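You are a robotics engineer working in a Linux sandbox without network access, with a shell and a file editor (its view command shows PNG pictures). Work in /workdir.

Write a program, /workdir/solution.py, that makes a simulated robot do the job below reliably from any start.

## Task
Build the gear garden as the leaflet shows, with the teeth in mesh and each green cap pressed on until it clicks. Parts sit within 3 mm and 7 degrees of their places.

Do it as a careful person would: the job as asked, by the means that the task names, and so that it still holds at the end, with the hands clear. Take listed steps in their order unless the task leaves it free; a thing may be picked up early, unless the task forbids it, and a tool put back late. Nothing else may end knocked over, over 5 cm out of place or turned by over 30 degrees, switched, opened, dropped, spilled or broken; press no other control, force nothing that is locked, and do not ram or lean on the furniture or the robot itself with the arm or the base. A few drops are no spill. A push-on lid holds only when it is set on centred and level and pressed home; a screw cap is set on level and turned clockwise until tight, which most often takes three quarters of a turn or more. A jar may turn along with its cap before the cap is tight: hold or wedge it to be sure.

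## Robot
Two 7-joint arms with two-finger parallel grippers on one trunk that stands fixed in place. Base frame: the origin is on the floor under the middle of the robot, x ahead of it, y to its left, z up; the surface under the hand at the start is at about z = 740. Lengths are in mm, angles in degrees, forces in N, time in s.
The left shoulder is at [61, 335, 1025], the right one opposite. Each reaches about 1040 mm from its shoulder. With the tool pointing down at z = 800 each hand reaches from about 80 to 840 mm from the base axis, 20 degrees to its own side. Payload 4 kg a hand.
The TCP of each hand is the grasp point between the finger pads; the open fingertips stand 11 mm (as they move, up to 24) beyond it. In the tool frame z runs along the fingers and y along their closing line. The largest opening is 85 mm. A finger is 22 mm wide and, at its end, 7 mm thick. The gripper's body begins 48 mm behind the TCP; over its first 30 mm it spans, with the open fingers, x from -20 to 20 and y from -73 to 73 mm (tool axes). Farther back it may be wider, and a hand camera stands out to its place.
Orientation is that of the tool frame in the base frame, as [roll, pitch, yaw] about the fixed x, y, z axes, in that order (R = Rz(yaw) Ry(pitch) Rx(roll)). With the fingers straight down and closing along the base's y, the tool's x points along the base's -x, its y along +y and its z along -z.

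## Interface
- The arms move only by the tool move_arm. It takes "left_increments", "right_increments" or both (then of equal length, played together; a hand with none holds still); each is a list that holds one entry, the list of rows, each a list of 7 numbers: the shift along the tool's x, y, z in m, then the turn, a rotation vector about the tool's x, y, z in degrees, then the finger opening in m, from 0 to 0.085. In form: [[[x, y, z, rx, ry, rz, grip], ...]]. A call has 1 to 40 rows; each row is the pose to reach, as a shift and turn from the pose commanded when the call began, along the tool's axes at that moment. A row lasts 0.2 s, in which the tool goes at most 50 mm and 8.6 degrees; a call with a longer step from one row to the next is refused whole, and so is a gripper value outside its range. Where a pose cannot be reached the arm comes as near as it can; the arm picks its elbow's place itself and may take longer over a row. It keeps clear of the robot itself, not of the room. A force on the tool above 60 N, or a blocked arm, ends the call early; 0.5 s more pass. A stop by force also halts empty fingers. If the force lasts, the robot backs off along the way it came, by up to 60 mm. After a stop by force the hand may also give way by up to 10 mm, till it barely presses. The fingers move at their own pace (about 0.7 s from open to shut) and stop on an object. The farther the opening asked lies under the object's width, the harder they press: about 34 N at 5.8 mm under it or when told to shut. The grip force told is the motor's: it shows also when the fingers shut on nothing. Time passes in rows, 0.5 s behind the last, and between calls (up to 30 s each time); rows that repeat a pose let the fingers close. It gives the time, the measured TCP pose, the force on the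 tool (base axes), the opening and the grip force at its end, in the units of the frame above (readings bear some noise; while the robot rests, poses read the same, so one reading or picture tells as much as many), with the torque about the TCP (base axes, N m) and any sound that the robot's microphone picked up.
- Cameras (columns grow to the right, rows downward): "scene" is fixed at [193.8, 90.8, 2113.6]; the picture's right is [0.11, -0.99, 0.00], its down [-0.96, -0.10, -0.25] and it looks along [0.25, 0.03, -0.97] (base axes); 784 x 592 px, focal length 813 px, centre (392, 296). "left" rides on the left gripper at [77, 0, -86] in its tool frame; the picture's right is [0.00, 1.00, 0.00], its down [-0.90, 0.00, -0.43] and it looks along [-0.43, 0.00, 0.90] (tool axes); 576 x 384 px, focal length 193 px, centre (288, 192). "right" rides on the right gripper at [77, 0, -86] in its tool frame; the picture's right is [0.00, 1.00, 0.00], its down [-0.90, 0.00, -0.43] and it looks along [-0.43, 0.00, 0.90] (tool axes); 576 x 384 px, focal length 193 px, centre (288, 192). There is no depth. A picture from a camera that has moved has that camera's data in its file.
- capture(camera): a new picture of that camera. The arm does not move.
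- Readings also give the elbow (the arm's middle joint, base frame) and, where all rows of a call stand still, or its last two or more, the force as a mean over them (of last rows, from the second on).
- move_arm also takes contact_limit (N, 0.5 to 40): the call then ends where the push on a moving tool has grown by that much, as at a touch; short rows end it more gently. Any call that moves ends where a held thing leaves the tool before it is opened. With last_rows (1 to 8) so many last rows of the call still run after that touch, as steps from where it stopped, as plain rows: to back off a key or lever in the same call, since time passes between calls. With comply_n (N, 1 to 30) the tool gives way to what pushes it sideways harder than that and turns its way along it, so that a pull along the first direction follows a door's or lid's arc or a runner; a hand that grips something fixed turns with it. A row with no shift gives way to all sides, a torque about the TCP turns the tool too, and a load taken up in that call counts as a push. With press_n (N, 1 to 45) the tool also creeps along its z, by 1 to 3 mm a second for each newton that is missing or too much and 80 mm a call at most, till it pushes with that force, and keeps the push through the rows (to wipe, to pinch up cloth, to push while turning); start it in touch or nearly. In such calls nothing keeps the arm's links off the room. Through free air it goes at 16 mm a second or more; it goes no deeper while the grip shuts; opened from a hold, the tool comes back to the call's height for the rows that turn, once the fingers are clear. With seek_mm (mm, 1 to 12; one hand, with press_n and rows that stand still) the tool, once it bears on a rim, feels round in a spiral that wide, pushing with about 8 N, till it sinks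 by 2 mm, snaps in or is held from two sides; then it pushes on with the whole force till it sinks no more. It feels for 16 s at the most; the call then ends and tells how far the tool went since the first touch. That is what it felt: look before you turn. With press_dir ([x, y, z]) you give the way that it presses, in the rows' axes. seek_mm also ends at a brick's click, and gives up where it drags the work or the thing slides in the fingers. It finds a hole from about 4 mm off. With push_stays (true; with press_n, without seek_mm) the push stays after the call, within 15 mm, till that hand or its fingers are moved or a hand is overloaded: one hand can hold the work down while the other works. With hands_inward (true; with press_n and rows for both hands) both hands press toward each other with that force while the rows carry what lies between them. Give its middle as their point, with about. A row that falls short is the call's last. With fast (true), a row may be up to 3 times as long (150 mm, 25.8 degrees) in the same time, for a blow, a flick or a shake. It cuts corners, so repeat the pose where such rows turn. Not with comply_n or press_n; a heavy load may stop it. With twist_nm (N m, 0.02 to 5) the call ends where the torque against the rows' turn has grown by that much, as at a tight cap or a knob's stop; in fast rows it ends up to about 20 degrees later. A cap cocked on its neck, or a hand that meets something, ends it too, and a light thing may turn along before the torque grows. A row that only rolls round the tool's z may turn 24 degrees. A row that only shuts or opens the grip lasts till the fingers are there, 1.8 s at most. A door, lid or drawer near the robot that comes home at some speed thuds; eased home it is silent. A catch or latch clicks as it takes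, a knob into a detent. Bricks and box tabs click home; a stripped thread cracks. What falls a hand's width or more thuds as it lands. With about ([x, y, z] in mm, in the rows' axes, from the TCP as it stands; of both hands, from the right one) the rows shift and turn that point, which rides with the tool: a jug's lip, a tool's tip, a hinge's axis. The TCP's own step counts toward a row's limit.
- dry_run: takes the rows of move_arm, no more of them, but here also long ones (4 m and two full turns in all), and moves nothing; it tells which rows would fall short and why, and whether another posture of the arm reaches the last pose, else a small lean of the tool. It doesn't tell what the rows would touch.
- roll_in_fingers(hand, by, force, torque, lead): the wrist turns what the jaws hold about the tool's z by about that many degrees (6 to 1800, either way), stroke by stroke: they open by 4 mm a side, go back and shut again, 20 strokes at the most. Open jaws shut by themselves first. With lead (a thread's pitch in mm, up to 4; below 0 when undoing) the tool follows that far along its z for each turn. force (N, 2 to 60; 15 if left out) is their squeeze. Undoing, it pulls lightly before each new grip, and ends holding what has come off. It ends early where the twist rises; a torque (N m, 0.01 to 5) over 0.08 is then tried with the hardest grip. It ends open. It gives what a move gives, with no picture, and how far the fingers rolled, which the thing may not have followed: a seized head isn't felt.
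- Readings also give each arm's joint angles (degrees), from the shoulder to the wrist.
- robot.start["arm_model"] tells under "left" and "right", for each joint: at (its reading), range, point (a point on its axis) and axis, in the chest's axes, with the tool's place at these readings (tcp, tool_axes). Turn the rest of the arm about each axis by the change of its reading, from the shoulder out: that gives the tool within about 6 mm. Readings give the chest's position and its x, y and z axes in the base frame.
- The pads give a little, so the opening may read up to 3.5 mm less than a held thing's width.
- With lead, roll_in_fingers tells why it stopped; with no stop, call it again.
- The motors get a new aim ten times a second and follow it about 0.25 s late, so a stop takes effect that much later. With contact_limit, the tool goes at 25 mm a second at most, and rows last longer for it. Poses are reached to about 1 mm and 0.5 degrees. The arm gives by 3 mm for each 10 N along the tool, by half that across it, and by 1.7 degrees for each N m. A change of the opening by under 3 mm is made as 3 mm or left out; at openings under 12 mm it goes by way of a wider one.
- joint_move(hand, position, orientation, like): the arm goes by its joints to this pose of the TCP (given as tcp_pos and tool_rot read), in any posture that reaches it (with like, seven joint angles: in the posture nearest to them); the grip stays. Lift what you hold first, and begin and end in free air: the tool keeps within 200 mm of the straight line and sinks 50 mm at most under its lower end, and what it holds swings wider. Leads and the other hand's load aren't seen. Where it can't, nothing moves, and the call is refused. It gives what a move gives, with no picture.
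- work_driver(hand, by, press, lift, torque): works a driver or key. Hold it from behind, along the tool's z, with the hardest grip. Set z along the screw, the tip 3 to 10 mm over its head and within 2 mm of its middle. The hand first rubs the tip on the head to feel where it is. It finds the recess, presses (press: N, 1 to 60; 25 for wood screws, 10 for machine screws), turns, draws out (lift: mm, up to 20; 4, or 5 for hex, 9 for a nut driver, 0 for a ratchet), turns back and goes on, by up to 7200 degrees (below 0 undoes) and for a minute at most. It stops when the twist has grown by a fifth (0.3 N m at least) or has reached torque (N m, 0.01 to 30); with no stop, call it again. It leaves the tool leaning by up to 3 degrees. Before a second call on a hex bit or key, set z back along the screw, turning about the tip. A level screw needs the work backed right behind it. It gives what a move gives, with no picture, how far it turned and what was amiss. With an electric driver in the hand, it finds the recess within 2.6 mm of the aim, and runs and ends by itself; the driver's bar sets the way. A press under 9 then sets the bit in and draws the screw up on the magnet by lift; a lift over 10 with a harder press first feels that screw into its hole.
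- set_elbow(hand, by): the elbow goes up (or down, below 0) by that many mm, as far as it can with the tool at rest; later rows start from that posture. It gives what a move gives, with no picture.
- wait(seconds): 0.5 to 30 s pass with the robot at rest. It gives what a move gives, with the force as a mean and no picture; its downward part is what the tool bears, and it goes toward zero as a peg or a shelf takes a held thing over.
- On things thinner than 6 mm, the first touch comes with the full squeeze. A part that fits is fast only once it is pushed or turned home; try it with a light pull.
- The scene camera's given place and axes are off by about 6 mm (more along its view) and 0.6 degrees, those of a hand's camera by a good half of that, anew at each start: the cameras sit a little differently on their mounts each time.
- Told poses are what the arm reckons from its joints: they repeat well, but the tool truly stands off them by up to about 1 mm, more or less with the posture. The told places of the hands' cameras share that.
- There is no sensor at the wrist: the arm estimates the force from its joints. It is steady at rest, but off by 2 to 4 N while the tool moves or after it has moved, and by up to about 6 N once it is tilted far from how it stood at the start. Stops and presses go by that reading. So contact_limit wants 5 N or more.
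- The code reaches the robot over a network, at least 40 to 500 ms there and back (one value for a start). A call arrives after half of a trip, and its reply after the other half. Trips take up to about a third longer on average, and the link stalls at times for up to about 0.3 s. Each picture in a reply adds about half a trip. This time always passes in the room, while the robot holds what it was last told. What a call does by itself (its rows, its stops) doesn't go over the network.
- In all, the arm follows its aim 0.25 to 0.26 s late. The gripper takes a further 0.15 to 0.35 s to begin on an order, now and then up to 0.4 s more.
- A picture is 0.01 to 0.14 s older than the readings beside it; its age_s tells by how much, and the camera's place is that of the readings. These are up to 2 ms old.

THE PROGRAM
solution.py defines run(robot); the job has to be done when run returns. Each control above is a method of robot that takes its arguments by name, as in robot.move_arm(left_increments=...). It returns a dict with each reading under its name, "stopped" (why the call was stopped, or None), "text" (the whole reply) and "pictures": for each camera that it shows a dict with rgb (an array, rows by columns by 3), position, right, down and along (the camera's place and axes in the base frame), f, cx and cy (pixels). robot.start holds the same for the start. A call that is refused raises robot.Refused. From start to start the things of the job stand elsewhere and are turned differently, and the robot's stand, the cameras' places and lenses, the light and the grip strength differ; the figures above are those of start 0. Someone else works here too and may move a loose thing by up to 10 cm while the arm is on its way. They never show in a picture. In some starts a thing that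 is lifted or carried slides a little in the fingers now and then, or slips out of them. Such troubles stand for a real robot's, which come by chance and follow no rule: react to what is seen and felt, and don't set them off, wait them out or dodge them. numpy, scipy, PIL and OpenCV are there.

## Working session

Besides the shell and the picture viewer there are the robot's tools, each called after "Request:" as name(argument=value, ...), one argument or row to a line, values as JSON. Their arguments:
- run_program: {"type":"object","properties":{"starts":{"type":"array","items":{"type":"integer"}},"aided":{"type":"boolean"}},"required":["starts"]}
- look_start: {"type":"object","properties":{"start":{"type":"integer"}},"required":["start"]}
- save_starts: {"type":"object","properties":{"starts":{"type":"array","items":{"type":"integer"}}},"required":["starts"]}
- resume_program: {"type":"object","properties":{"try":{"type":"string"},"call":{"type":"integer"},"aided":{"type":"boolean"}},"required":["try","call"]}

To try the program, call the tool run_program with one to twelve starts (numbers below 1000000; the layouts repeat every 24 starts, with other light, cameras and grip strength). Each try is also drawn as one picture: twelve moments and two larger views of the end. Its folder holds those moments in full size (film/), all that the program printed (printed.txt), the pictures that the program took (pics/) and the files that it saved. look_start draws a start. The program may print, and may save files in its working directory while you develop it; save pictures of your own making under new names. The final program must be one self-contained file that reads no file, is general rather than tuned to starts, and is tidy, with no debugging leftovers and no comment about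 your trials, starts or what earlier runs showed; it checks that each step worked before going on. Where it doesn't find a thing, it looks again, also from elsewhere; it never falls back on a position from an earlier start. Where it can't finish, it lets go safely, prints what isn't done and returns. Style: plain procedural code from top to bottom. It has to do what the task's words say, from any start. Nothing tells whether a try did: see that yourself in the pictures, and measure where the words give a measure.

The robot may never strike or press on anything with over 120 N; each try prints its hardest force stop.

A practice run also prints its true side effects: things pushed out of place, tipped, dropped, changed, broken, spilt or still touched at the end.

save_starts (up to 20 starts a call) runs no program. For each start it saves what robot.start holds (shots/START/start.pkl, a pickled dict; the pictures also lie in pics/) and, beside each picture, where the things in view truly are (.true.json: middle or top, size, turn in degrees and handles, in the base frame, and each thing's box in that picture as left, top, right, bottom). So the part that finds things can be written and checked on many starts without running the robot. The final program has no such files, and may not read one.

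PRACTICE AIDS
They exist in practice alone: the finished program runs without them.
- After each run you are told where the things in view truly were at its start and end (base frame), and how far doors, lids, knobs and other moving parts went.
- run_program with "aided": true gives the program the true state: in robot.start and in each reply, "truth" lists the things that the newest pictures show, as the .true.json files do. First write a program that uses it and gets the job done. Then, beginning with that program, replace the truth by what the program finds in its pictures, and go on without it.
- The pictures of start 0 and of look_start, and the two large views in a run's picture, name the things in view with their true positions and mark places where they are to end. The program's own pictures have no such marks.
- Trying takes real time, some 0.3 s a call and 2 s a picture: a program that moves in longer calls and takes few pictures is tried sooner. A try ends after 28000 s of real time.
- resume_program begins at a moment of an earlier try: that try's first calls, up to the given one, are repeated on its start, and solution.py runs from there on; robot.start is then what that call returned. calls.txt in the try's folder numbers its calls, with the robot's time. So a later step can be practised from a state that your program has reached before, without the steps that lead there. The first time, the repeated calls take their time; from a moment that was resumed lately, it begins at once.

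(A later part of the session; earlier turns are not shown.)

```bash
cd /workdir && cat src/i_look.py
```

```text
# ---------------------------------------------------------------- getting about

def load_points(hand, pose):
    """Points on the hand's load if the hand were in that pose."""
    load = state[hand]["load"]
    position, axes = compose(pose, invert(load["grasp"]))
    return position + surface(load["part"]["kind"])[::11] @ axes.T


def aloft(hand, pose):
    """The pose, lifted if need be so that the hand and its load pass over all the parts."""
    lowest = pose[0][2] + min(np.min(points @ pose[1][2]) for points in hand_points(0.0, 85.0))
    if state[hand]["load"]:
        lowest = min(lowest, load_points(hand, pose)[:, 2].min())
    return raised(pose, max(0.0, state["table"] + TRAVEL_HEIGHT - lowest))


def eased(hand, pose, most_twist):
    """An upright pose near the given one that is easy for the arm."""
    shoulder = state[hand]["shoulder"]
    outward = heading(pose[0] - shoulder)
    position = shoulder + level(outward) * np.clip(np.linalg.norm((pose[0] - shoulder)[:2]), 430, 560)
    side = outward - np.clip(posture(hand, pose)[2], -most_twist, most_twist)
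    return aloft(hand, (position + UP * (pose[0][2] - shoulder[2]), tool_axes(side)))


def ways_between(hand, start, goal):
    """Ways from one pose to another over the parts and clear of the leaflet, the most direct first."""
    start, goal = aloft(hand, start), aloft(hand, goal)
    most = max(1.0, strain(hand, start) + 0.1, strain(hand, goal) + 0.1)
    for stops in ([], [eased(hand, goal, 120)], [eased(hand, start, 120), eased(hand, goal, 120)],
                  [eased(hand, start, 0), eased(hand, goal, 0)]):
        way = [start]
        for stop in stops + [goal]:
            leg = path_between(hand, way[-1], posture(hand, way[-1])[2], stop, 40.0, 7.5)[0]
            way += [aloft(hand, pose) for pose in leg]
        if all(strain(hand, pose) < most and is_clear(pose) for pose in way[1:]):
            yield way


def rise(hand):
    pose = aloft(hand, state[hand]["aim"])
    if pose[0][2] > state[hand]["aim"][0][2] + 1:
        move(hand, raised(state[hand]["aim"], min(15.0, pose[0][2] - state[hand]["aim"][0][2])), pose, step=20.0)


def travel(hand, goal, grip=None):
    """Takes the hand to the pose or, if that is low, to travelling height above it."""
    if state["busy"] != hand:
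        park(state["busy"])
        state["busy"] = hand
    rise(hand)
    for way in ways_between(hand, state[hand]["aim"], goal):
        if len(way) < 6 or can_follow(hand, way):
            return move(hand, *way[1:], grip=grip)
    raise Trouble("the %s hand has no way to its goal" % hand)


def park(hand):
    """Takes an empty hand out of the way and straightens out its arm."""
    rise(hand)
    for way in ways_between(hand, state[hand]["aim"], rest_pose(hand)):
        if can_follow(hand, way):
            move(hand, *way[1:], grip=85.0)
            break
    else:
        move(hand, raised(eased(hand, state[hand]["aim"], 175), 120))
    reset_posture(hand)


# ---------------------------------------------------------------- looking

def view_from(hand, pose):
    travel(hand, pose, grip=None if state[hand]["load"] else 85.0)
    state[hand]["last_view"] = take_view(hand)
    return state[hand]["last_view"]


def survey_pose(hand, place, height=215.0):
    """A pose that has the camera over a place, leaning outwards as far as the reach calls for; or None."""
    outward = heading(place - state[hand]["shoulder"])
    far = place[0] > state["board"][0][0] + 100
    for back in range(0, 160, 20):
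        for lean in range(25 if far else 10, 45, 5):
            pose = aloft(hand, camera_pose([*(place - back * level(outward))[:2], state["table"]], outward, lean, height))
            if strain(hand, pose) < 0.8 and is_clear(pose):
                return pose
    return None


def survey(places):
    """Pictures from over these places, each by the hand on that side."""
    views = []
    for hand in sorted(HANDS, key=lambda hand: hand != state["busy"]):
        for place in places:
            pose = hand_near(place) == hand and survey_pose(hand, place)
            if pose:
                views.append(view_from(hand, pose))
    return views


def table_places(shift=0.0):
    """Places all over the work area, in an order that makes a short tour."""
    rows = (410, 290, 170, 50, -70, -190, -300, -410)
    return [state["board"][0] + [x - shift, y + shift * np.sign(y), 0]
            for i, y in enumerate(rows) for x in (-145, -5, 135)[::1 if i % 2 else -1]]


def viewpoints(hand, target, axes):
    """Poses with these tool axes from which the camera sees a place, each with the way from the place to the camera."""
    ahead, load = level(camera_side(axes)), state[hand]["load"]
    ring, options = target + circle(12 if load else 30, 0, 12), []
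    for x, y in grid_points((-100, -60), (61, 61), 0, 20.0).reshape(-1, 3)[:, :2]:
        pose = aloft(hand, (target + x * ahead + y * np.cross(UP, ahead), axes))
        view = place_camera(dict(state[hand]["last_view"], tool=pose, gap=gap_of(hand) if load else 85.0), state[hand]["mount"])
        if in_sight(view, ring).all() and strain(hand, pose) < 0.97 and is_clear(pose):
            if not load or np.linalg.norm(project(view, load_points(hand, pose))[:, None] - project(view, ring), axis=-1).min() > 6:
                options.append((pose, view["at"] - target))
    return options


def look_poses(hand, target, axes):
    """Two poses with these tool axes that show a place well and from different sides; or None."""
    options = viewpoints(hand, target, axes)
    pairs = [(min(angle_between(a[1], b[1]), 36) - (np.linalg.norm(a[1]) + np.linalg.norm(b[1])) / 5, a[0], b[0])
             for i, a in enumerate(options) for b in options[:i] if angle_between(a[1], b[1]) > 17]
    if not pairs:
        return None
    return sorted(max(pairs, key=lambda pair: pair[0])[1:], key=lambda pose: np.linalg.norm(pose[0] - state[hand]["aim"][0]))


def looking_axes(hand, target):
    return [tool_axes(heading(target - state[hand]["shoulder"]), lean) for lean in (0, 15, 30, 45)]


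def look(hand, target, axes):
    """Two close pictures of a place, if possible with the tool turned as it will be for the work there."""
    for turned in [axes] + looking_axes(hand, target):
        poses = look_poses(hand, target, turned)
        if poses:
            return [view_from(hand, pose) for pose in poses]
    raise Trouble("the %s hand cannot get a look" % hand)


# ---------------------------------------------------------------- keeping track of the parts

def is_known(part):
    return any(part is other for other in state["parts"])


def forget(part):
    state["lost_at"].append(middle_of(part))
    state["parts"] = [other for other in state["parts"] if other is not part]


def missing(kind, spare=0):
    return max(0, BUILDING_ORDER.count(kind) + spare - sum(part["kind"] == kind for part in state["parts"]))


def is_in_a_gear(place):
    return any(np.linalg.norm(place - middle_of(part)) < MODULE * TEETH[kind] / 2 + 3 for kind in TEETH for part in loose(kind))


def add_parts(kind, places, views, count):
    """Adds up to that many parts that are seen near these places, the clearest first; gives where one showed but faintly."""
    ground, heights = height_map(with_parts=False), height_map()
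    taken, faint = [middle_of(part) for part in state["parts"] if part["kind"] == kind], []
    count += len(taken)
    for support, pose in sorted((part_near(kind, place, views, ground, heights, taken) for place in places),
                                key=lambda fit: -fit[0]):
        if support < 0.7 * ENOUGH[kind] or len(taken) == count:
            break
        centre = centre_of(kind, pose)
        if not is_in_a_gear(centre) and all(np.linalg.norm(centre - other) > 12 for other in taken + faint):
            (taken if support > ENOUGH[kind] else faint).append(centre)
            if support > ENOUGH[kind]:
                state["parts"].append(dict(kind=kind, pose=pose, hole=None, support=support, clicked=False))
    return [(kind, place) for place in faint[:3]]


def find_parts(views, doubted=None):
    """Adds the missing parts that these pictures show to the known ones, and gives the faint hints of further ones.

    Of a doubted kind it looks for one more than is missing."""
    eyes, hints = np.array([view["at"][:2] for view in views]), []
    low, high = eyes.min(0) - 140, eyes.max(0) + 140
    for kind in (*GEAR_ON_HOLE, "daisy", "cap", "axle"):
        spare = int(kind == doubted)
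        if missing(kind, spare):
            ground = height_map(with_parts=False)
            places = [place for place in seeds(views, kind, low, high)
                      if ground[map_cells(place)] < state["table"] + 50 and not is_in_a_gear(place)]
            hints += add_parts(kind, places[:6 + 5 * missing(kind, spare)], views, missing(kind, spare))
        if missing(kind, spare):
            huddled = [middle_of(part) + 22 * level(angle) for part in loose(kind) for angle in (45, 135, 225, 315)]
            hints += add_parts(kind, [place for place in huddled if np.all((low < place[:2]) & (place[:2] < high))], views,
                               missing(kind, spare))
    return hints


def refit(part, views):
    """Brings a part's pose up to date; tells whether the pictures bear it out."""
    kind = part["kind"]
    heights = height_map(without=[part] + seated("axle") * (kind != "axle"))
    pose, support = refine(kind, part["pose"], views, heights)
    support *= min(1.0, 0.4 + paint_share(kind, pose, views, heights))
    if support < 0.85 * ENOUGH[kind]:
        return False
    part.update(pose=pose, support=support)
    return True


def is_on_seat(part, hole):
    off = middle_of(part) - centre_of(part["kind"], compose(state["board"], seat_pose(part["kind"], hole)))
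    return np.linalg.norm(off[:2]) < 3.0 and -6 < off[2] < 2.8 and tilt_of(part["pose"]) < 7


def note_seated():
    """Counts the loose parts that are seen on an open seat as seated."""
    for part in [part for part in state["parts"] if part["hole"] is None]:
        part["hole"] = next((hole for hole in seat_goal(part["kind"])["holes"] if is_on_seat(part, hole)), None)
        if part["hole"] is not None and part["kind"] in PROFILE:
            part["pose"] = compose(state["board"], seat_pose(part["kind"], part["hole"]))


def review(part, views):
    """Checks a part and the loose ones round it against new pictures, and finds those that have moved a little."""
    for other in [part] + loose_neighbours(part, 100):
        ring = middle_of(other) + circle(15, 0, 16)
        if (other is part or all(in_sight(view, ring).all() for view in views)) and not refit(other, views):
            forget(other)
    find_parts(views, part["kind"] if part["kind"] in PROFILE and failures_at(middle_of(part)) else None)
    note_seated()


def hand_near(place):
    return "left" if place[1] > state["board"][0][1] - 130 else "right"


def close_views(place):
    """Close pictures of a place by whichever hand can get them; none if neither can."""
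    for hand in sorted(HANDS, key=lambda hand: hand != hand_near(place)):
        if any(look_poses(hand, place, axes) for axes in looking_axes(hand, place)):
            return look(hand, place, tool_axes(0))
    return []


def look_again(part):
    views = close_views(middle_of(part)) if is_known(part) else []
    if views:
        review(part, views)


def search(views, doubted=None):
    """Finds the missing parts in pictures from high up, and looks from close by at whatever showed poorly."""
    count = len(state["parts"])
    hints = find_parts(views, doubted)
    for part in [part for part in state["parts"][count:] if part["support"] < ENOUGH[part["kind"]] + 0.1]:
        look_again(part)
    for kind, place in hints:
        if missing(kind, kind == doubted):
            add_parts(kind, [place], close_views(place), 1)


def search_for_another(kind):
    """Looks all over the table for one more of a kind, in case one of those known is a mistake."""
    search(survey(table_places(25)), kind)


def still_seated(part, views):
    pose = part["pose"]
    if refit(part, views) and is_on_seat(part, part["hole"]):
        return True
    part["pose"] = pose
    return False


def inspect_board():
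    """Looks at each stack from the top down, till a part is seen on its seat; those that are not count as lost."""
    for hole, place in enumerate(hole_places(state["board"])):
        stack = [part for part in state["parts"] if part["hole"] == hole]
        for part in sorted(stack, key=lambda part: -SEAT_LEVEL[part["kind"]]):
            if any(still_seated(part, look("left", place + 25 * UP, tool_axes(side))) for side in (0, 70, -70)):
                break
            forget(part)


def take_stock():
    """Looks for whatever is missing: round the places where it was lost, then all over the table."""
    near = [[place + [x, y, 0] for x, y in ((0, 0), (70, -70), (-70, -70), (-70, 70), (70, 70))] for place in state["lost_at"][-3:]]
    for places in near + [table_places(shift) for shift in (0, 50)]:
        views = survey(places) if any(map(missing, BUILDING_ORDER)) else []
        if views:
            search(views)
    state["lost_at"] = []
    note_seated()


def locate_board():
    for y in (120, 330, -60, 480):
        board = find_board(view_from("left", camera_pose([620, y, state["table"]], 0, 15, 400)), state["board"][0][2])
        if board:
            return board
    raise Trouble("the board was not found")


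def calibration_views(hand, board):
    """Pictures of the board's holes from many sides."""
    target = hole_places(board)[slice(1, 5) if hand == "left" else slice(4, 6)].mean(0)
    outward, views = heading(target - state[hand]["shoulder"]), []
    for side, lean, height in CALIBRATION_POSES:
        poses = [camera_pose(target - back * level(outward), outward + side, lean, height, height * np.tan(np.radians(18 - lean)))
                 for back in range(0, 200, 10)]
        poses = [pose for pose in poses if posture(hand, aloft(hand, pose))[0] < 700]
        views += [view_from(hand, pose) for pose in poses[:1]]
    return views


def get_bearings():
    """Finds the board, sets both hand cameras right by its holes, and finds everything else."""
    state.update(table=TABLE_HEIGHT, board=(np.array([0, 0, TABLE_HEIGHT + MAT_HEIGHT + BOARD_HEIGHT]), np.eye(3)))
    for hand in HANDS:
        reset_posture(hand)
    board, views = locate_board(), []
    views.append(state["left"]["last_view"])
    for hand in HANDS:
        for _ in range(2):
            if calibrate(hand, calibration_views(hand, board), board):
                break
        else:
            raise Trouble("the %s camera could not be set right by the board" % hand)
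        board = state["left"]["board"]
        state.update(board=board, table=board[0][2] - MAT_HEIGHT - BOARD_HEIGHT)
        views += survey([place for place in table_places() if hand_near(place) == hand])
    place_camera(views[0], state["left"]["mount"])
    find_blocks(views)
    ground = height_map(with_parts=False)
    state["tall"] = widened(ground * (ground > state["table"] + TRAVEL_HEIGHT), 20)
    search(views[1:])
    take_stock()
```

```bash
cd /workdir && cat src/c_camera.py src/d_board.py src/e_shapes.py
```

```text
# ---------------------------------------------------------------- cameras

def place_camera(view, mount):
    position, axes = view["tool"]
    view["at"] = position + axes @ (CAMERA_AT + mount[:3])
    view["axes"] = axes @ CAMERA_AXES @ turn(mount[3:])
    return view


def make_view(hand, picture, tool, gap):
    view = dict(hand=hand, rgb=np.asarray(picture["rgb"], np.uint8), f=float(picture["f"]), tool=tool, gap=gap,
                centre=np.array([picture["cx"] - 0.5, picture["cy"] - 0.5]))
    return place_camera(view, state[hand]["mount"])


def take_view(hand):
    picture = state["robot"].capture(camera=hand)["pictures"][hand]
    return make_view(hand, picture, measured(hand), gap_of(hand))


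def project(view, points):
    q = (points - view["at"]) @ view["axes"]
    return q[..., :2] / np.maximum(q[..., 2:], 1.0) * view["f"] + view["centre"]


def on_plane(view, pixels, z):
    """Where the rays through these pixels meet the level z."""
    flat = (np.asarray(pixels, float) - view["centre"]) / view["f"]
    rays = np.concatenate([flat, np.ones(flat.shape[:-1] + (1,))], -1) @ view["axes"].T
    return view["at"] + rays * ((z - view["at"][2]) / np.minimum(rays[..., 2:], -1e-3))


def sample(image, pixels):
    """The image at any array of pixel positions."""
    flat = np.asarray(pixels, np.float32).reshape(-1, 2)
    count = len(flat)
    flat = np.concatenate([flat, np.zeros((512 - count % 512, 2), np.float32)]).reshape(-1, 512, 2)
    values = cv2.remap(image, flat, None, cv2.INTER_LINEAR, borderMode=cv2.BORDER_REPLICATE)
    return values.reshape((-1,) + image.shape[2:])[:count].reshape(pixels.shape[:-1] + image.shape[2:])


def in_sight(view, points):
    """Which points are inside the picture and not hidden by the hand's own fingers."""
    pixels = project(view, points)
    inside = np.all((pixels > 3) & (pixels < np.array(view["rgb"].shape[1::-1]) - 4), -1)
    position, axes = view["tool"]
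    eye = (view["at"] - position) @ axes
    ray = (points - view["at"]) @ axes
    tip, half = tip_depth(view["gap"]), view["gap"] / 2
    with np.errstate(divide="ignore", invalid="ignore"):
        share = (14 - eye[0]) / ray[..., 0]
        between = abs(eye[1] + share * ray[..., 1]) < min(half - 0.6, 12)
        hidden = (share > 0) & (share < 1) & (eye[2] + share * ray[..., 2] < np.where(between, -42, tip - 37))
        for side in (-1, 1):
            near = (np.array([-12, side * (half - 0.6), tip - 40]) - eye) / ray
            far = (np.array([12.5, side * (half + 9), tip + 1.2]) - eye) / ray
            enter = np.minimum(near, far).max(-1)
            hidden |= (enter < np.maximum(near, far).min(-1)) & (enter > 0) & (enter < 1)
    return inside & ~hidden & ((points - view["at"]) @ view["axes"][:, 2] > 20)


def smooth(view):
    if "smooth" not in view:
        view["smooth"] = cv2.GaussianBlur(view["rgb"].astype(np.float32), (0, 0), 0.6)
    return view["smooth"]


def grid_points(low, high, z, pitch):
    x, y = np.meshgrid(np.arange(low[0], high[0], pitch), np.arange(low[1], high[1], pitch), indexing="ij")
    return np.stack([x, y, np.full(x.shape, float(z))], -1)


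def camera_pose(target, side, lean, height, ahead=0.0):
    """The tool pose that has the camera that high over a target, which lies `ahead` towards the fingers."""
    axes = tool_axes(side, lean)
    return np.asarray(target, float) + height * UP + ahead * level(side) - axes @ CAMERA_AT, axes


# ---------------------------------------------------------------- board and calibration

def board_outlines(view, z):
    """Poses that the board may have, judged by the strip of grass along its long side."""
    points = grid_points((250, -450), (950, 750), z, 2.0)
    r, g, b = np.moveaxis(sample(smooth(view), project(view, points)) + 1, -1, 0)
    for greenness in (1.2, 1.1, 1.35):
        grass = in_sight(view, points) & (g > greenness * np.maximum(r, b))
        labels, count = ndimage.label(cv2.morphologyEx(grass.astype(np.uint8), cv2.MORPH_OPEN, np.ones((5, 5))))
        for label in range(1, count + 1):
            middle, size, angle = cv2.minAreaRect(points[labels == label][:, :2].astype(np.float32))
            if abs(max(size) - GRASS_LENGTH) < 20 and min(size) < 50:
                for extra in (0, 180):
                    axes = turn(UP * (angle + extra + (0 if size[0] < size[1] else 90)))
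                    yield np.array([*middle, z]) + (BOARD_SIZE[0] / 2 - 4 - min(size) / 2) * axes[:, 0], axes


def board_from_holes(numbers, places):
    """The level pose of the board that puts these holes at these places."""
    model, places = HOLES[numbers], np.asarray(places)
    a, b = model - model.mean(0), places[:, :2] - places[:, :2].mean(0)
    axes = turn(UP * heading([np.sum(a * b), np.sum(a[:, 0] * b[:, 1] - a[:, 1] * b[:, 0])]))
    return places.mean(0) - axes @ [*model.mean(0), 0], axes


def find_board(view, z):
    for board in board_outlines(view, z):
        found = holes_in(view, board, 12)
        if len(found) >= 4:
            return board_from_holes(list(found), on_plane(view, list(found.values()), z))
    return None


def holes_in(view, board, search):
    pixels = [find_hole(view, place, -board[1][:, 0], search) for place in hole_places(board)]
    return {number: pixel for number, pixel in enumerate(pixels) if pixel is not None}


def hole_places(board):
    return board[0] + np.c_[HOLES, np.zeros(len(HOLES))] @ board[1].T


def find_hole(view, place, stem, search):
    """The pixel of a hole's middle near the given place, or None. Its stem leaves it along `stem`."""
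    blue = smooth(view)[..., 2].copy()
    grain = np.linalg.norm(place - view["at"]) / view["f"]
    spokes = np.array([level(a) for a in heading(stem) + np.linspace(45, 315, 25)])
    radii = np.arange(1.0, HOLE_RADIUS + 1.5 + 2.2 * grain, 0.1)
    shifts = grid_points((-search, -search), (search + 0.1, search + 0.1), 0, 1.0).reshape(-1, 1, 3)
    inner = sample(blue, project(view, place + shifts + 2 * spokes[::2])).max(1)
    outer = sample(blue, project(view, place + shifts + radii[-5] * spokes[::2])).min(1)
    middle = place + shifts[np.argmax((outer - inner) / (outer + 20)), 0]
    basis = np.c_[spokes[:, :2], np.ones(len(spokes))]
    for _ in range(3):
        profile = sample(blue, project(view, middle + spokes[:, None] * radii[:, None]))
        dark, light = profile[:, :5].mean(1), profile[:, -8:].mean(1)
        if np.min(light - dark) < 15:
            return None
        radius = radii[0] + 0.1 * np.clip((light[:, None] - profile) / (light - dark)[:, None], -0.2, 1.2).sum(1)
        circle = np.linalg.lstsq(basis, radius, rcond=None)[0]
        middle = middle + [circle[0], circle[1], 0]
    is_round = np.std(radius - basis @ circle) < 0.1 + 0.2 * grain and abs(circle[2] - HOLE_RADIUS) < 0.4 + 0.5 * grain
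    return project(view, middle) if is_round and in_sight(view, middle + 8 * spokes).all() else None


def pad_edges(views, mount):
    """Points on the open fingers' outline, where the pictures show them and the direction across each edge."""
    edges = np.concatenate([PAD_EDGES, PAD_EDGES * [1, -1, 1]])
    along = np.repeat(edges[:, 1] - edges[:, 0], 6, 0)
    points = np.repeat(edges[:, 0], 6, 0) + along * np.tile(np.linspace(0, 1, 6), 6)[:, None]
    camera = place_camera(dict(views[0], tool=(np.zeros(3), np.eye(3))), mount)
    backdrop = np.percentile([view["rgb"].mean(-1) for view in views], 75, axis=0).astype(np.float32)
    pixels = project(camera, points)
    across = unit(project(camera, points + unit(along)) - pixels)[:, ::-1] * [-1, 1]
    steps = np.arange(-4, 4.01, 0.1)
    profile = sample(cv2.GaussianBlur(backdrop, (0, 0), 0.6), pixels[:, None] + across[:, None] * steps[:, None])
    slope = np.abs(ndimage.gaussian_filter1d(profile, 4, order=1, axis=1))
    return camera, points, pixels + across * steps[slope.argmax(1)][:, None], across


def calibrate(hand, views, board):
    """Finds how the hand's camera sits on its mount, and the board as this arm sees it."""
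    mount = np.zeros(6)
    for search, with_pads in ((12, False), (4, False), (3, True)):
        sights = [(view, holes_in(place_camera(view, mount), board, search)) for view in views]
        sights = [(view, list(found), np.array(list(found.values()))) for view, found in sights if found]
        if len(sights) < 5:
            return None
        camera, points, pixels, across = pad_edges(views, mount)

        def misfit(x):
            holes = hole_places((x[6:9], turn(UP * x[9])))
            errors = [(project(place_camera(view, x[:6]), holes[numbers]) - seen).ravel()
                      for view, numbers, seen in sights]
            pads = np.sum((project(place_camera(camera, x[:6]), points) - pixels) * across, 1)
            return np.concatenate(errors + [with_pads * 1.5 * pads, x[:6] / [30, 30, 30, 4, 4, 4]])

        fit = least_squares(misfit, np.r_[mount, board[0], heading(board[1][:, 0])], loss="cauchy", f_scale=0.6)
        mount, board = fit.x[:6], (fit.x[6:9], turn(UP * fit.x[9]))
    if np.median(np.abs(fit.fun)) > 0.6:
        return None
    state[hand].update(mount=mount, board=board)
    for view in views:
        place_camera(view, mount)
    return board


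# ---------------------------------------------------------------- shapes

def circle(radius, z, pitch):
    angles = np.linspace(0, 2 * np.pi, max(6, int(2 * np.pi * radius / pitch)), endpoint=False)
    return np.c_[radius * np.cos(angles), radius * np.sin(angles), np.full(len(angles), float(z))]


def spread(corners, pitch):
    """Evenly spaced points along a line through the corners, with the line's direction at each."""
    steps = np.diff(corners, axis=0)
    run = np.r_[0, np.cumsum(np.linalg.norm(steps, axis=1))]
    count = max(1, round(run[-1] / pitch))
    at = (np.arange(count) + 0.5) * run[-1] / count
    index = np.searchsorted(run, at) - 1
    return corners[index] + unit(steps)[index] * (at - run[index])[:, None], unit(steps)[index]


@cache
def rim_corners(kind):
    """The closed, anticlockwise outline of a gear's or the daisy's top face."""
    count = TEETH[kind]
    if kind == "daisy":
        angles = np.radians(np.linspace(-74, 74, 9))
        tooth = np.c_[PETAL_AT + PETAL_RADIUS * np.cos(angles), PETAL_RADIUS * np.sin(angles), np.full(9, HEIGHT[kind])]
    else:
        radius, half = MODULE * count / 2 + TOOTH_FLANK[:, 0], TOOTH_FLANK[:, 1]
        flank = np.c_[np.sqrt(radius ** 2 - half ** 2), half, np.full(len(half), GEAR_BODY)]
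        root = (radius[0] + 0.3) * level(180 / count) + GEAR_BODY * UP
        tooth = np.concatenate([flank * [1, -1, 1], flank[::-1], [root]])
    corners = np.concatenate([tooth @ turn(UP * 360 * i / count).T for i in range(count)])
    return np.concatenate([corners, corners[:1]])


@cache
def flat_edges(kind):
    """Points along the painted faces' edges, with the direction of each edge; the paint lies to its left."""
    bore = circle(BORE_RADIUS, HEIGHT[kind], 2.0)
    points, along = spread(rim_corners(kind), 2.4)
    return np.concatenate([points, bore]), np.concatenate([along, unit(np.cross(bore, UP))])


@cache
def turned_edges(kind):
    """The places where a turned part can show an outline: along its sides and round its rims."""
    profile = PROFILE[kind]
    steps = np.diff(profile, axis=0)
    normals = unit(steps[:, ::-1] * [1, -1])
    sides, rims = [], []
    for i in range(len(steps)):
        if steps[i, 1] > 1.2:
            sides += [(*point, *normals[i]) for point in spread(profile[i:i + 2], 2.0)[0]]
        if i and steps[i - 1, 0] * steps[i, 1] > steps[i - 1, 1] * steps[i, 0]:
            for point in circle(*profile[i], 1.6):
                outward = unit(point * [1, 1, 0])
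                rims.append([point, np.cross(UP, outward)] + [outward * n[0] + UP * n[1] for n in normals[i - 1:i + 1]])
    return np.array(sides), np.array(rims)


def inside_part(kind, points):
    radius, z = np.hypot(points[..., 0], points[..., 1]), points[..., 2]
    if kind in PROFILE:
        profile = PROFILE[kind]
        return radius < np.interp(z, profile[:, 1] + 1e-4 * np.arange(len(profile)), profile[:, 0]) - 0.05
    inside = (radius < HUB_RADIUS + 0.8) & (z > GEAR_BODY) & (z < HEIGHT[kind])
    if kind == "red":
        inside |= (np.hypot(points[..., 0] - KNOB_AT, points[..., 1]) < KNOB_RADIUS + 0.8) & (z < KNOB_TOP)
    return inside


def outline(kind, pose, eye):
    """Points on a part's outline as seen from the eye, with the outward direction across the outline."""
    eye = (eye - pose[0]) @ pose[1]
    if kind in PROFILE:
        sides, rims = turned_edges(kind)
        facing = np.sum(rims[:, 2:] * (eye - rims[:, :1]), -1)
        rims = rims[facing[:, 0] * facing[:, 1] < 0]
        across = unit(np.cross(rims[:, 1], eye - rims[:, 0]))
        across *= np.sign(np.sum(across * (rims[:, 2] + rims[:, 3]), 1))[:, None]
        cosine = (sides[:, 0] + sides[:, 3] / sides[:, 2] * (sides[:, 1] - eye[2])) / (np.hypot(*eye[:2]) + 1e-6)
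        sides, angle = np.tile(sides[abs(cosine) < 1], (2, 1)), np.arccos(cosine[abs(cosine) < 1])
        angle = np.arctan2(eye[1], eye[0]) + np.r_[angle, -angle]
        outward = np.c_[np.cos(angle), np.sin(angle), 0 * angle]
        points = np.concatenate([rims[:, 0], outward * sides[:, :1] + UP * sides[:, 1:2]])
        across = np.concatenate([across, outward * sides[:, 2:3] + UP * sides[:, 3:]])
        reach = np.arange(-45.0, 46.0, 2.0) * (kind == "axle")
    else:
        points, along = flat_edges(kind)
        across = unit(np.cross(along, eye - points))
        reach = np.arange(1.0, 38.0, 3.0)
    rays = (points + 0.6 * across)[:, None] + unit(eye - points)[:, None] * reach[:, None]
    shown = ~inside_part(kind, rays).any(1)
    return pose[0] + points[shown] @ pose[1].T, across[shown] @ pose[1].T


@cache
def surface(kind):
    """Points all over a part."""
    if kind in PROFILE:
        return np.concatenate([circle(r, z, 0.9) for r, z in spread(PROFILE[kind], 0.9)[0]])
    rim = spread(rim_corners(kind), 0.9)[0]
    points = [rim * [share, share, 1] for share in np.arange(1.0, 0.3, -0.03)] + [rim * [1, 1, 0], rim * [1, 1, 0.5]]
    points += [circle(r, HEIGHT[kind], 0.9) for r in np.arange(HUB_RADIUS, BORE_RADIUS, -0.8)]
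    points += [circle(HUB_RADIUS, z, 0.9) for z in np.arange(GEAR_BODY, HEIGHT[kind], 2.0)]
    if kind == "red":
        points += [circle(r, z, 0.9) + [KNOB_AT, 0, 0] for r in (1, 2.2, 3.4, KNOB_RADIUS)
                   for z in np.arange(KNOB_TOP, GEAR_BODY, -2.0)]
    return np.concatenate(points)


def centre_of(kind, pose):
    return pose[0] + pose[1][:, 2] * HEIGHT[kind] / 2


def middle_of(part):
    return centre_of(part["kind"], part["pose"])


def pose_about(kind, centre, axes):
    return centre - axes[:, 2] * HEIGHT[kind] / 2, axes


def tilt_of(pose):
    return angle_between(pose[1][:, 2], UP)


# ---------------------------------------------------------------- what stands on the table

def map_cells(points):
    cells = np.rint(points[..., :2] - MAP_CORNER).astype(int)
    return np.clip(cells[..., 0], 0, MAP_SIZE[0] - 1), np.clip(cells[..., 1], 0, MAP_SIZE[1] - 1)


def height_map(without=(), with_parts=True):
    """The height of everything that is known, at a pitch of 1 mm."""
    heights = np.full(MAP_SIZE, state["table"], np.float32)
    for corners, top in sorted(state["blocks"], key=lambda block: block[1]):
        cv2.fillConvexPoly(heights, np.rint(corners[:, 1::-1] - MAP_CORNER[::-1]).astype(np.int32), float(top))
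    for part in state["parts"] if with_parts else ():
        if not any(part is other for other in without):
            points = part["pose"][0] + surface(part["kind"]) @ part["pose"][1].T
            np.maximum.at(heights, map_cells(points), points[:, 2].astype(np.float32))
    return heights


def in_the_open(points, eye, heights):
    """Which points have nothing that is known between them and the eye."""
    rays = points[:, None] + unit(eye - points)[:, None] * np.arange(1.5, 80.0, 2.5)[:, None]
    return np.all(rays[..., 2] > heights[map_cells(rays)] - 1.5, 1)
```

```bash
cd /workdir && cat src/f_fit.py src/g_find.py
```

```text
# ---------------------------------------------------------------- fitting a shape to pictures

def paint_image(view, kind):
    """The picture as an image in which this kind of part stands out; for turned parts it keeps three channels."""
    if kind not in view:
        paint = np.array(PAINT[kind], float)
        tint = unit(paint - paint.mean())
        if kind in PROFILE:
            weights = (np.eye(3) + (2.5 if kind == "cap" else 1.0) * np.outer(tint, tint)) / 1.5
        else:
            weights = np.array([0.5, 0, 0.5]) if kind == "daisy" else 1.5 * tint
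        view[kind] = smooth(view) @ weights.astype(np.float32)
    return view[kind]


def edge_offsets(view, kind, pose, search, heights):
    """For each visible outline point: where it is, the way across, how far off the picture's edge lies, how clear."""
    points, across = outline(kind, pose, view["at"])
    grain = np.linalg.norm(pose[0] - view["at"]) / view["f"]
    shown = in_sight(view, points + 1.2 * grain * across)
    if heights is not None:
        shown &= in_the_open(points + 0.8 * across, view["at"], heights)
    points, across = points[shown], across[shown]
    if len(points) < 8:
        return None
    steps = np.arange(-search - 1.0, search + 1.01, 0.25)
    along = np.cross(across, unit(view["at"] - points))
    lines = points[:, None] + across[:, None] * (grain * steps)[:, None]
    image = paint_image(view, kind)
    left, right = (sample(image, project(view, lines + side * grain * along[:, None])) for side in (-0.6, 0.6))
    profile = (left + right) / 2
    slope, skew = profile[:, :-6] - profile[:, 6:], 1.25 * (left - right)[:, 3:-3]
    if kind in PROFILE:
        slope, skew = np.linalg.norm(slope, axis=-1), np.linalg.norm(skew, axis=-1)
    light = sample(smooth(view), project(view, points)).max(-1, keepdims=True) + 30
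    contrast = np.maximum(slope - 1.2 * abs(skew), 0) / light
    clearness = contrast / (contrast + 0.04)
    is_peak = (slope[:, 1:-1] >= slope[:, :-2]) & (slope[:, 1:-1] > slope[:, 2:])
    merit = is_peak * (clearness * contrast ** 0.25)[:, 1:-1] * np.exp(-(steps[4:-4] / search) ** 2)
    rows, best = np.arange(len(points)), merit.argmax(1) + 1
    before, at, after = (slope[rows, best + i] for i in (-1, 0, 1))
    offset = steps[best + 3] + 0.125 * np.clip((after - before) / np.maximum(2 * at - before - after, 1e-6), -1, 1)
    return points, across, offset * grain, clearness[rows, best] * (merit.max(1) > 0), grain


def fit_pose(kind, pose, views, heights, searches=(3.0, 2.0, 1.5, 1.25), leeway=(8, 8, 8, 15, 15, 15), frame=None):
    """Moves a part's outline onto the edges in the pictures. Gives the pose and how well the pictures bear it out.

    The leeway tells how far it may shift along and turn about the frame's axes."""
    frame = np.eye(3) if frame is None else frame
    stiffness = np.diag(1 / np.square(leeway))
    moved, support = np.zeros(6), 0.0
    for search in searches:
        found = [edge_offsets(view, kind, pose, search, heights) for view in views]
        found = [edges for edges in found if edges is not None]
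        if not found:
            return pose, 0.0
        points, across, offset, clearness = (np.concatenate([edges[i] for edges in found]) for i in range(4))
        grain = np.concatenate([np.full(len(edges[0]), edges[4]) for edges in found])
        centre = centre_of(kind, pose)
        slopes = np.c_[across @ frame, np.radians(np.cross(points - centre, across) @ frame)]
        step = np.zeros(6)
        for width in (0.7, 0.45, 0.3):
            error = (offset - slopes @ step) / grain
            weight = clearness / (1 + (error / (width * search)) ** 2) ** 2 / grain ** 2
            step = np.linalg.solve(slopes.T * weight @ slopes + stiffness, slopes.T * weight @ offset - stiffness @ moved)
        moved += step
        pose = pose_about(kind, centre + frame @ step[:3], turn(frame @ step[3:]) @ pose[1])
        support = float(np.mean(clearness * np.exp(-((offset - slopes @ step) / grain / 0.9) ** 2)))
    return pose, support


# ---------------------------------------------------------------- finding things

def tint_of(colours):
    logs = np.log(np.asarray(colours, np.float32) + 8)
    return logs[..., :2] - logs[..., 1:]


def painted(view, kind):
    """Which pixels are nearer to this paint than to any other; the daisy and the mat differ in brightness only."""
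    if "paints" not in view:
        tint = tint_of(cv2.GaussianBlur(smooth(view), (0, 0), 0.8))
        names = [name for name in PAINT if name != "daisy"]
        view["paints"] = names, np.argmin([np.square(tint - tint_of(PAINT[name])).sum(-1) for name in names], 0).astype(np.uint8)
    names, nearest = view["paints"]
    if kind not in ("daisy", "mat"):
        return nearest == names.index(kind)
    bright = smooth(view).min(-1)
    if kind == "mat":
        return (nearest == names.index("mat")) & (bright < 150)
    darkest = cv2.erode(cv2.blur(bright, (9, 9)), np.ones((51, 51)))
    return (nearest == names.index("mat")) & (bright > np.minimum(2.2 * darkest + 20, 160))


def share_seen_as(views, kind, points):
    """For each point, the share of the nearby views that show this paint there; -1 where none shows the point."""
    votes, count = np.zeros(points.shape[:-1]), np.zeros(points.shape[:-1])
    for view in views:
        near = np.linalg.norm((points - view["at"])[..., :2], axis=-1) < view["at"][2] - state["table"] + 10
        weight = in_sight(view, points[near])
        votes[near] += weight * sample(painted(view, kind).astype(np.float32), project(view, points[near]))
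        count[near] += weight
    return np.where(count > 0, votes / np.maximum(count, 1), -1)


def patches(mask, points, closing, opening):
    """The corners of a rectangle round each patch of the mask that is wider than the opening (in cells)."""
    mask = cv2.morphologyEx(mask.astype(np.uint8), cv2.MORPH_CLOSE, np.ones((closing, closing)))
    labels, count = ndimage.label(cv2.morphologyEx(mask, cv2.MORPH_OPEN, np.ones((opening, opening))))
    cells = sorted((points[labels == label][:, :2].astype(np.float32) for label in range(1, count + 1)), key=len)
    return [cv2.boxPoints(cv2.minAreaRect(patch)).astype(float) for patch in cells[::-1]]


def find_blocks(views):
    """Finds the big things that the hands have to keep off: the mat, the board, the rack and the leaflet."""
    table, board = state["table"], state["board"]
    corners = np.array([[1, 1, 0], [1, -1, 0], [-1, -1, 0], [-1, 1, 0]]) * [*BOARD_SIZE, 0] / 2
    blocks = [((board[0] + corners @ board[1].T)[:, :2], board[0][2])]
    points = grid_points(board[0][:2] - [350, 600], board[0][:2] + [420, 600], table + MAT_HEIGHT, 2.0)
    beside_board = np.any(np.abs((points - board[0]) @ board[1])[..., :2] > np.array(BOARD_SIZE) / 2 + 6, -1)
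    dark = share_seen_as(views, "mat", points)
    mats = patches(ndimage.binary_fill_holes(dark > 0.5) | ~beside_board, points, 27, 41)[:1]
    blocks += [(corners, table + MAT_HEIGHT) for corners in mats]
    on_mat = np.zeros(points.shape[:2], np.uint8)
    for corners in mats:
        cv2.fillConvexPoly(on_mat, np.rint((corners - points[0, 0, :2])[:, ::-1] / 2).astype(np.int32), 1)
    wood = share_seen_as(views, "axle", points + RACK_HEIGHT * UP)
    racks = patches((wood > 0.9) & beside_board & (cv2.erode(on_mat, np.ones((5, 5))) > 0), points, 1, 7)
    blocks += [(corners, table + MAT_HEIGHT + RACK_HEIGHT) for corners in racks
               if np.linalg.norm(corners - np.roll(corners, 1, 0), axis=1).min() > 50]
    paper = (share_seen_as(views, "daisy", points) > 0.55) & (points[..., 0] > board[0][0] + BOARD_SIZE[0] / 2 + 20)
    for corners in patches(paper & (share_seen_as(views, "axle", points) < 0.5), points, 3, 3):
        if np.linalg.norm(corners - np.roll(corners, 1, 0), axis=1).max() > 200:
            behind = cv2.convexHull(np.concatenate([corners, corners + [200, 0]]).astype(np.float32))
            blocks.append((behind[:, 0].astype(float), table + LEAFLET_HEIGHT))
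    for side in (-1, 1):
        unseen = np.array([[-600, 0], [600, 0], [600, 600], [-600, 600]]) + [0, WORK_AREA_HALF_WIDTH]
        blocks.append((board[0][:2] + unseen * [1, side], table + 60))
    state["blocks"] = blocks


def slopes_of(view, kind):
    """The direction of the sharp edge at each pixel, as long as the edge is clear (up to one)."""
    if ("slopes", kind) not in view:
        image = paint_image(view, kind)
        image = cv2.GaussianBlur(image, (0, 0), 0.7) - (kind in PROFILE) * cv2.GaussianBlur(image, (0, 0), 3.5)
        slopes = np.stack([cv2.Sobel(image, -1, 1, 0), cv2.Sobel(image, -1, 0, 1)], -1) / 8
        if kind in PROFILE:
            strongest = np.square(slopes).sum(-1).argmax(-1)
            slopes = 1.6 * np.take_along_axis(slopes, strongest[..., None, None], 2)[:, :, 0]
        slopes /= smooth(view).max(-1, keepdims=True) + 30
        view["slopes", kind] = slopes / (np.linalg.norm(slopes, axis=-1, keepdims=True) + 0.025)
    return view["slopes", kind]


def hint_image(view, kind):
    """How much each pixel's surroundings look like a part of this kind: its paint or, for wood, its corners."""
    grain = (view["at"][2] - state["table"]) / view["f"]
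    size = 4.2 if kind in PROFILE else 11.0
    hint = cv2.GaussianBlur(painted(view, kind).astype(np.float32), (0, 0), size / grain)
    if kind in ("axle", "daisy"):
        x, y = np.moveaxis(slopes_of(view, kind), -1, 0) * (hint > 0.25)
        xx, xy, yy = (cv2.GaussianBlur(v, (0, 0), 1.6 * size / grain) for v in (x * x, x * y, y * y))
        hint = 4.5 * ((xx + yy) / 2 - np.hypot((xx - yy) / 2, xy))
    return hint


def seeds(views, kind, low, high):
    """Places where the pictures agree on a hint of such a part, the likeliest first."""
    points = grid_points(low, high, 0, 3.0) + UP * (state["table"] + np.array([10.0, 22.0, 38.0]))[:, None, None, None]
    total, count = np.zeros(points.shape[:-1]), np.zeros(points.shape[:-1])
    for view in views:
        near = np.linalg.norm((points - view["at"])[..., :2], axis=-1) < view["at"][2] - state["table"]
        weight = in_sight(view, points[near]) / np.linalg.norm(points[near] - view["at"], axis=-1) ** 2
        total[near] += weight * np.log(sample(hint_image(view, kind), project(view, points[near])) + 0.03)
        count[near] += weight
    hint = np.where(count > 0, np.exp(total / np.maximum(count, 1e-12)), 0).max(0)
    peaks = (hint > 0.3) & (hint == ndimage.maximum_filter(hint, 7))
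    return points[1][peaks][np.argsort(-hint[peaks])]


@cache
def resting_ways(kind):
    """Axes that a loose part may have, each with the height of its middle over the point that it rests on."""
    if kind in PROFILE:
        tilts, step = ((65, 82, 100, 117), 8) if kind == "axle" else ((90,), 15)
        ways = [np.eye(3)] + [turn([180, 0, 0])] * (kind == "cap")
        ways += [turn(UP * yaw) @ turn([0, tilt, 0]) for tilt in tilts for yaw in range(0, 360, step)]
    else:
        leans = [np.zeros(3)] + [tilt * level(yaw) for tilt in (15, 30) for yaw in range(0, 360, 45)]
        ways = [turn(lean) @ turn(UP * 360 * phase / 5 / TEETH[kind]) for lean in leans for phase in range(5)]
    return [(axes, -np.min((surface(kind) - UP * HEIGHT[kind] / 2) @ axes[2])) for axes in ways]


def likely_poses(kind, place, views, ground, taken):
    """Tries all ways of resting at all spots near the place, and gives the best few poses."""
    spots = grid_points(place[:2] - 18, place[:2] + 18.1, 0, 1.6 if kind in PROFILE else 2.0).reshape(-1, 3)
    levels = np.unique(ground[map_cells(grid_points(place[:2] - 36, place[:2] + 37, 0, 4.0))])
    trials, centres_at = [], {}
    for axes, rest in resting_ways(kind):
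        lifts = [0.0] if axes[2, 2] < 0.99 or kind == "cap" else [0.0, -PEG_LENGTH] if kind == "axle" else [0.0, 6.0, 12.0]
        heights = tuple(round(z + rest + lift) for z in levels for lift in lifts if -1 < z + lift - state["table"] < 60)
        if heights not in centres_at:
            centres = (spots + UP * np.array(heights)[:, None, None]).reshape(-1, 3)
            for view in views if kind in PROFILE else ():
                paint = cv2.dilate(painted(view, kind).astype(np.uint8), np.ones((3, 3) if kind == "axle" else (11, 11)))
                centres = centres[(sample(paint, project(view, centres)) > 0) | ~in_sight(view, centres)] if len(centres) else centres
            for other in taken:
                centres = centres[np.linalg.norm(centres - other, axis=1) > 11]
            centres_at[heights] = centres, [np.rint(project(view, centres)).astype(np.int32) for view in views]
        centres, centre_pixels = centres_at[heights]
        if len(centres) == 0:
            continue
        middle = centres.mean(0)
        total, count = np.zeros(len(centres)), 0
        for view, shifts in zip(views, centre_pixels):
            points, across = (values[::2] for values in outline(kind, pose_about(kind, middle, axes), view["at"]))
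            shown = in_sight(view, points)
            pixels = project(view, points[shown])
            normals = unit(project(view, points[shown] + across[shown]) - pixels) @ [-1, 1j]
            slopes = slopes_of(view, kind).view(np.complex64)
            stride = [1, slopes.shape[1]]
            cells = (shifts @ stride)[:, None] + np.rint(pixels - project(view, middle)).astype(int) @ stride
            match = (slopes.take(cells, mode="clip") * normals.astype(np.complex64)).real
            total += np.square(match if kind in PROFILE else np.maximum(match, 0)).sum(1)
            count += len(pixels)
        trials.append((total.max() / (count + 10), pose_about(kind, centres[total.argmax()], axes)))
    chosen = []
    for _, pose in sorted(trials, key=lambda trial: -trial[0]):
        if len(chosen) < 6 and all(angle_between(pose[1][:, 2], other[1][:, 2]) > 20 or
                                   np.linalg.norm(pose[0] - other[0]) > 8 for other in chosen):
            chosen.append(pose)
    return chosen


def best_views(views, place, count=4):
    """The nearest views of a place, if possible all from one hand."""
    ring = place + circle(20, 0, 16)
    ranked = sorted(((np.linalg.norm(view["at"] - place) * (3 - 2 * in_sight(view, ring).mean()), i)
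                     for i, view in enumerate(views) if in_sight(view, ring).mean() > 0.5))
    ranked = sorted((far + 70 * (views[i]["hand"] != views[ranked[0][1]]["hand"]), i) for far, i in ranked)
    return [views[i] for _, i in ranked[:count]]


def knob_forward(pose, views):
    """The red gear's pose, turned by whole teeth so that the knob stands on its x axis."""
    turns = [pose[1] @ turn(UP * 360 * i / TEETH["red"]) for i in range(TEETH["red"])]
    knobs = np.array([pose[0] + np.array([[KNOB_AT, 0, z] for z in np.arange(GEAR_BODY + 4, KNOB_TOP, 3.0)]) @ axes.T
                      for axes in turns])
    votes = sum((sample(painted(view, "axle").astype(np.float32), project(view, knobs)) - 0.5) * in_sight(view, knobs)
                for view in views)
    return pose[0], turns[votes.sum(1).argmax()]


def paint_share(kind, pose, views, heights):
    """How much of what should be the part's paint has that colour in the pictures."""
    points = np.array([[0.0, 0.0, z] for z in np.arange(4.0, HEIGHT[kind] - 2, 3.0)])
    if kind not in PROFILE:
        points = rim_corners(kind)[:-1:3] * [0.62, 0.62, 1]
    points = pose[0] + points @ pose[1].T
    votes = [sample(painted(view, kind).astype(np.float32), project(view, points))[
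        in_sight(view, points) & in_the_open(points, view["at"], heights)] for view in views]
    votes = np.concatenate(votes)
    return float(votes.mean()) if len(votes) else 0.0


def socket_votes(pose, views):
    """Above zero if the pictures show a cap's dark socket in the end that is taken for its foot, below zero if not."""
    votes = []
    for view, (level_of_end, sign) in product(views, ((0.0, 1), (HEIGHT["cap"], -1))):
        middle, ring = (pose[0] + circle(radius, level_of_end, 1.5) @ pose[1].T for radius in (1.2, 6.5))
        if sign * unit(middle[0] - view["at"]) @ pose[1][:, 2] > 0.4 and in_sight(view, ring).all():
            inner, outer = (sample(smooth(view), project(view, points))[:, 1] for points in (middle, ring))
            votes.append(sign if inner.min() < 0.62 * np.percentile(outer, 30) else -sign)
    return sum(votes) / max(len(votes), 1)


def settle(kind, pose, views, heights):
    """Fits a pose freely, then stands it exactly on end or lays it level if that is how it seems to rest."""
    pose, support = fit_pose(kind, pose, views, heights)
    for tilt in (0, 90, 180) if kind == "cap" else (0,):
        if abs(tilt_of(pose) - tilt) < dict(axle=5, cap=20).get(kind, 3):
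            axis = turn(UP * heading(pose[1][:, 2])) @ turn([0, tilt, 0]) @ UP
            axes = turn(swing(pose[1][:, 2], axis)) @ pose[1]
            pose, support = fit_pose(kind, pose_about(kind, centre_of(kind, pose), axes), views, heights,
                                     (1.5, 1.25), (3, 3, 3, 1e-3, 1e-3, 10))
    return pose, support


def refine(kind, pose, views, heights):
    """The best fit near a pose, with the red gear's knob and a cap's socket the right way round."""
    slides = (0, -4, 4) if kind == "axle" and tilt_of(pose) > 30 else (0,)
    pose, support = max((settle(kind, (pose[0] + slide * pose[1][:, 2], pose[1]), views, heights) for slide in slides),
                        key=lambda fit: fit[1])
    if kind == "cap":
        flipped = settle(kind, pose_about(kind, centre_of(kind, pose), pose[1] @ turn([180, 0, 0])), views, heights)
        return max((pose, support), flipped, key=lambda fit: fit[1] + 0.2 * socket_votes(fit[0], views))
    return knob_forward(pose, views) if kind == "red" else pose, support


def part_near(kind, place, views, ground, heights, taken):
    """The best fit of such a part near a place, with its support."""
    views = best_views(views, place)
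    fits = [refine(kind, pose, views, heights) for pose in likely_poses(kind, place, views[:3], ground, taken)] if views else []
    best = (0.0, None)
    for pose, support in fits:
        points = pose[0] + surface(kind)[::7] @ pose[1].T
        sunk = np.mean(points[:, 2] < heights[map_cells(points)] - 4)
        if sunk < 0.3 and all(np.linalg.norm(centre_of(kind, pose) - other) > 9 for other in taken):
            shown = max(in_sight(view, points).mean() for view in views)
            support *= min(1.0, 0.4 + paint_share(kind, pose, views, heights)) * min(1.0, shown / 0.9)
            best = max(best, (support, pose), key=lambda fit: fit[0])
    return best
```

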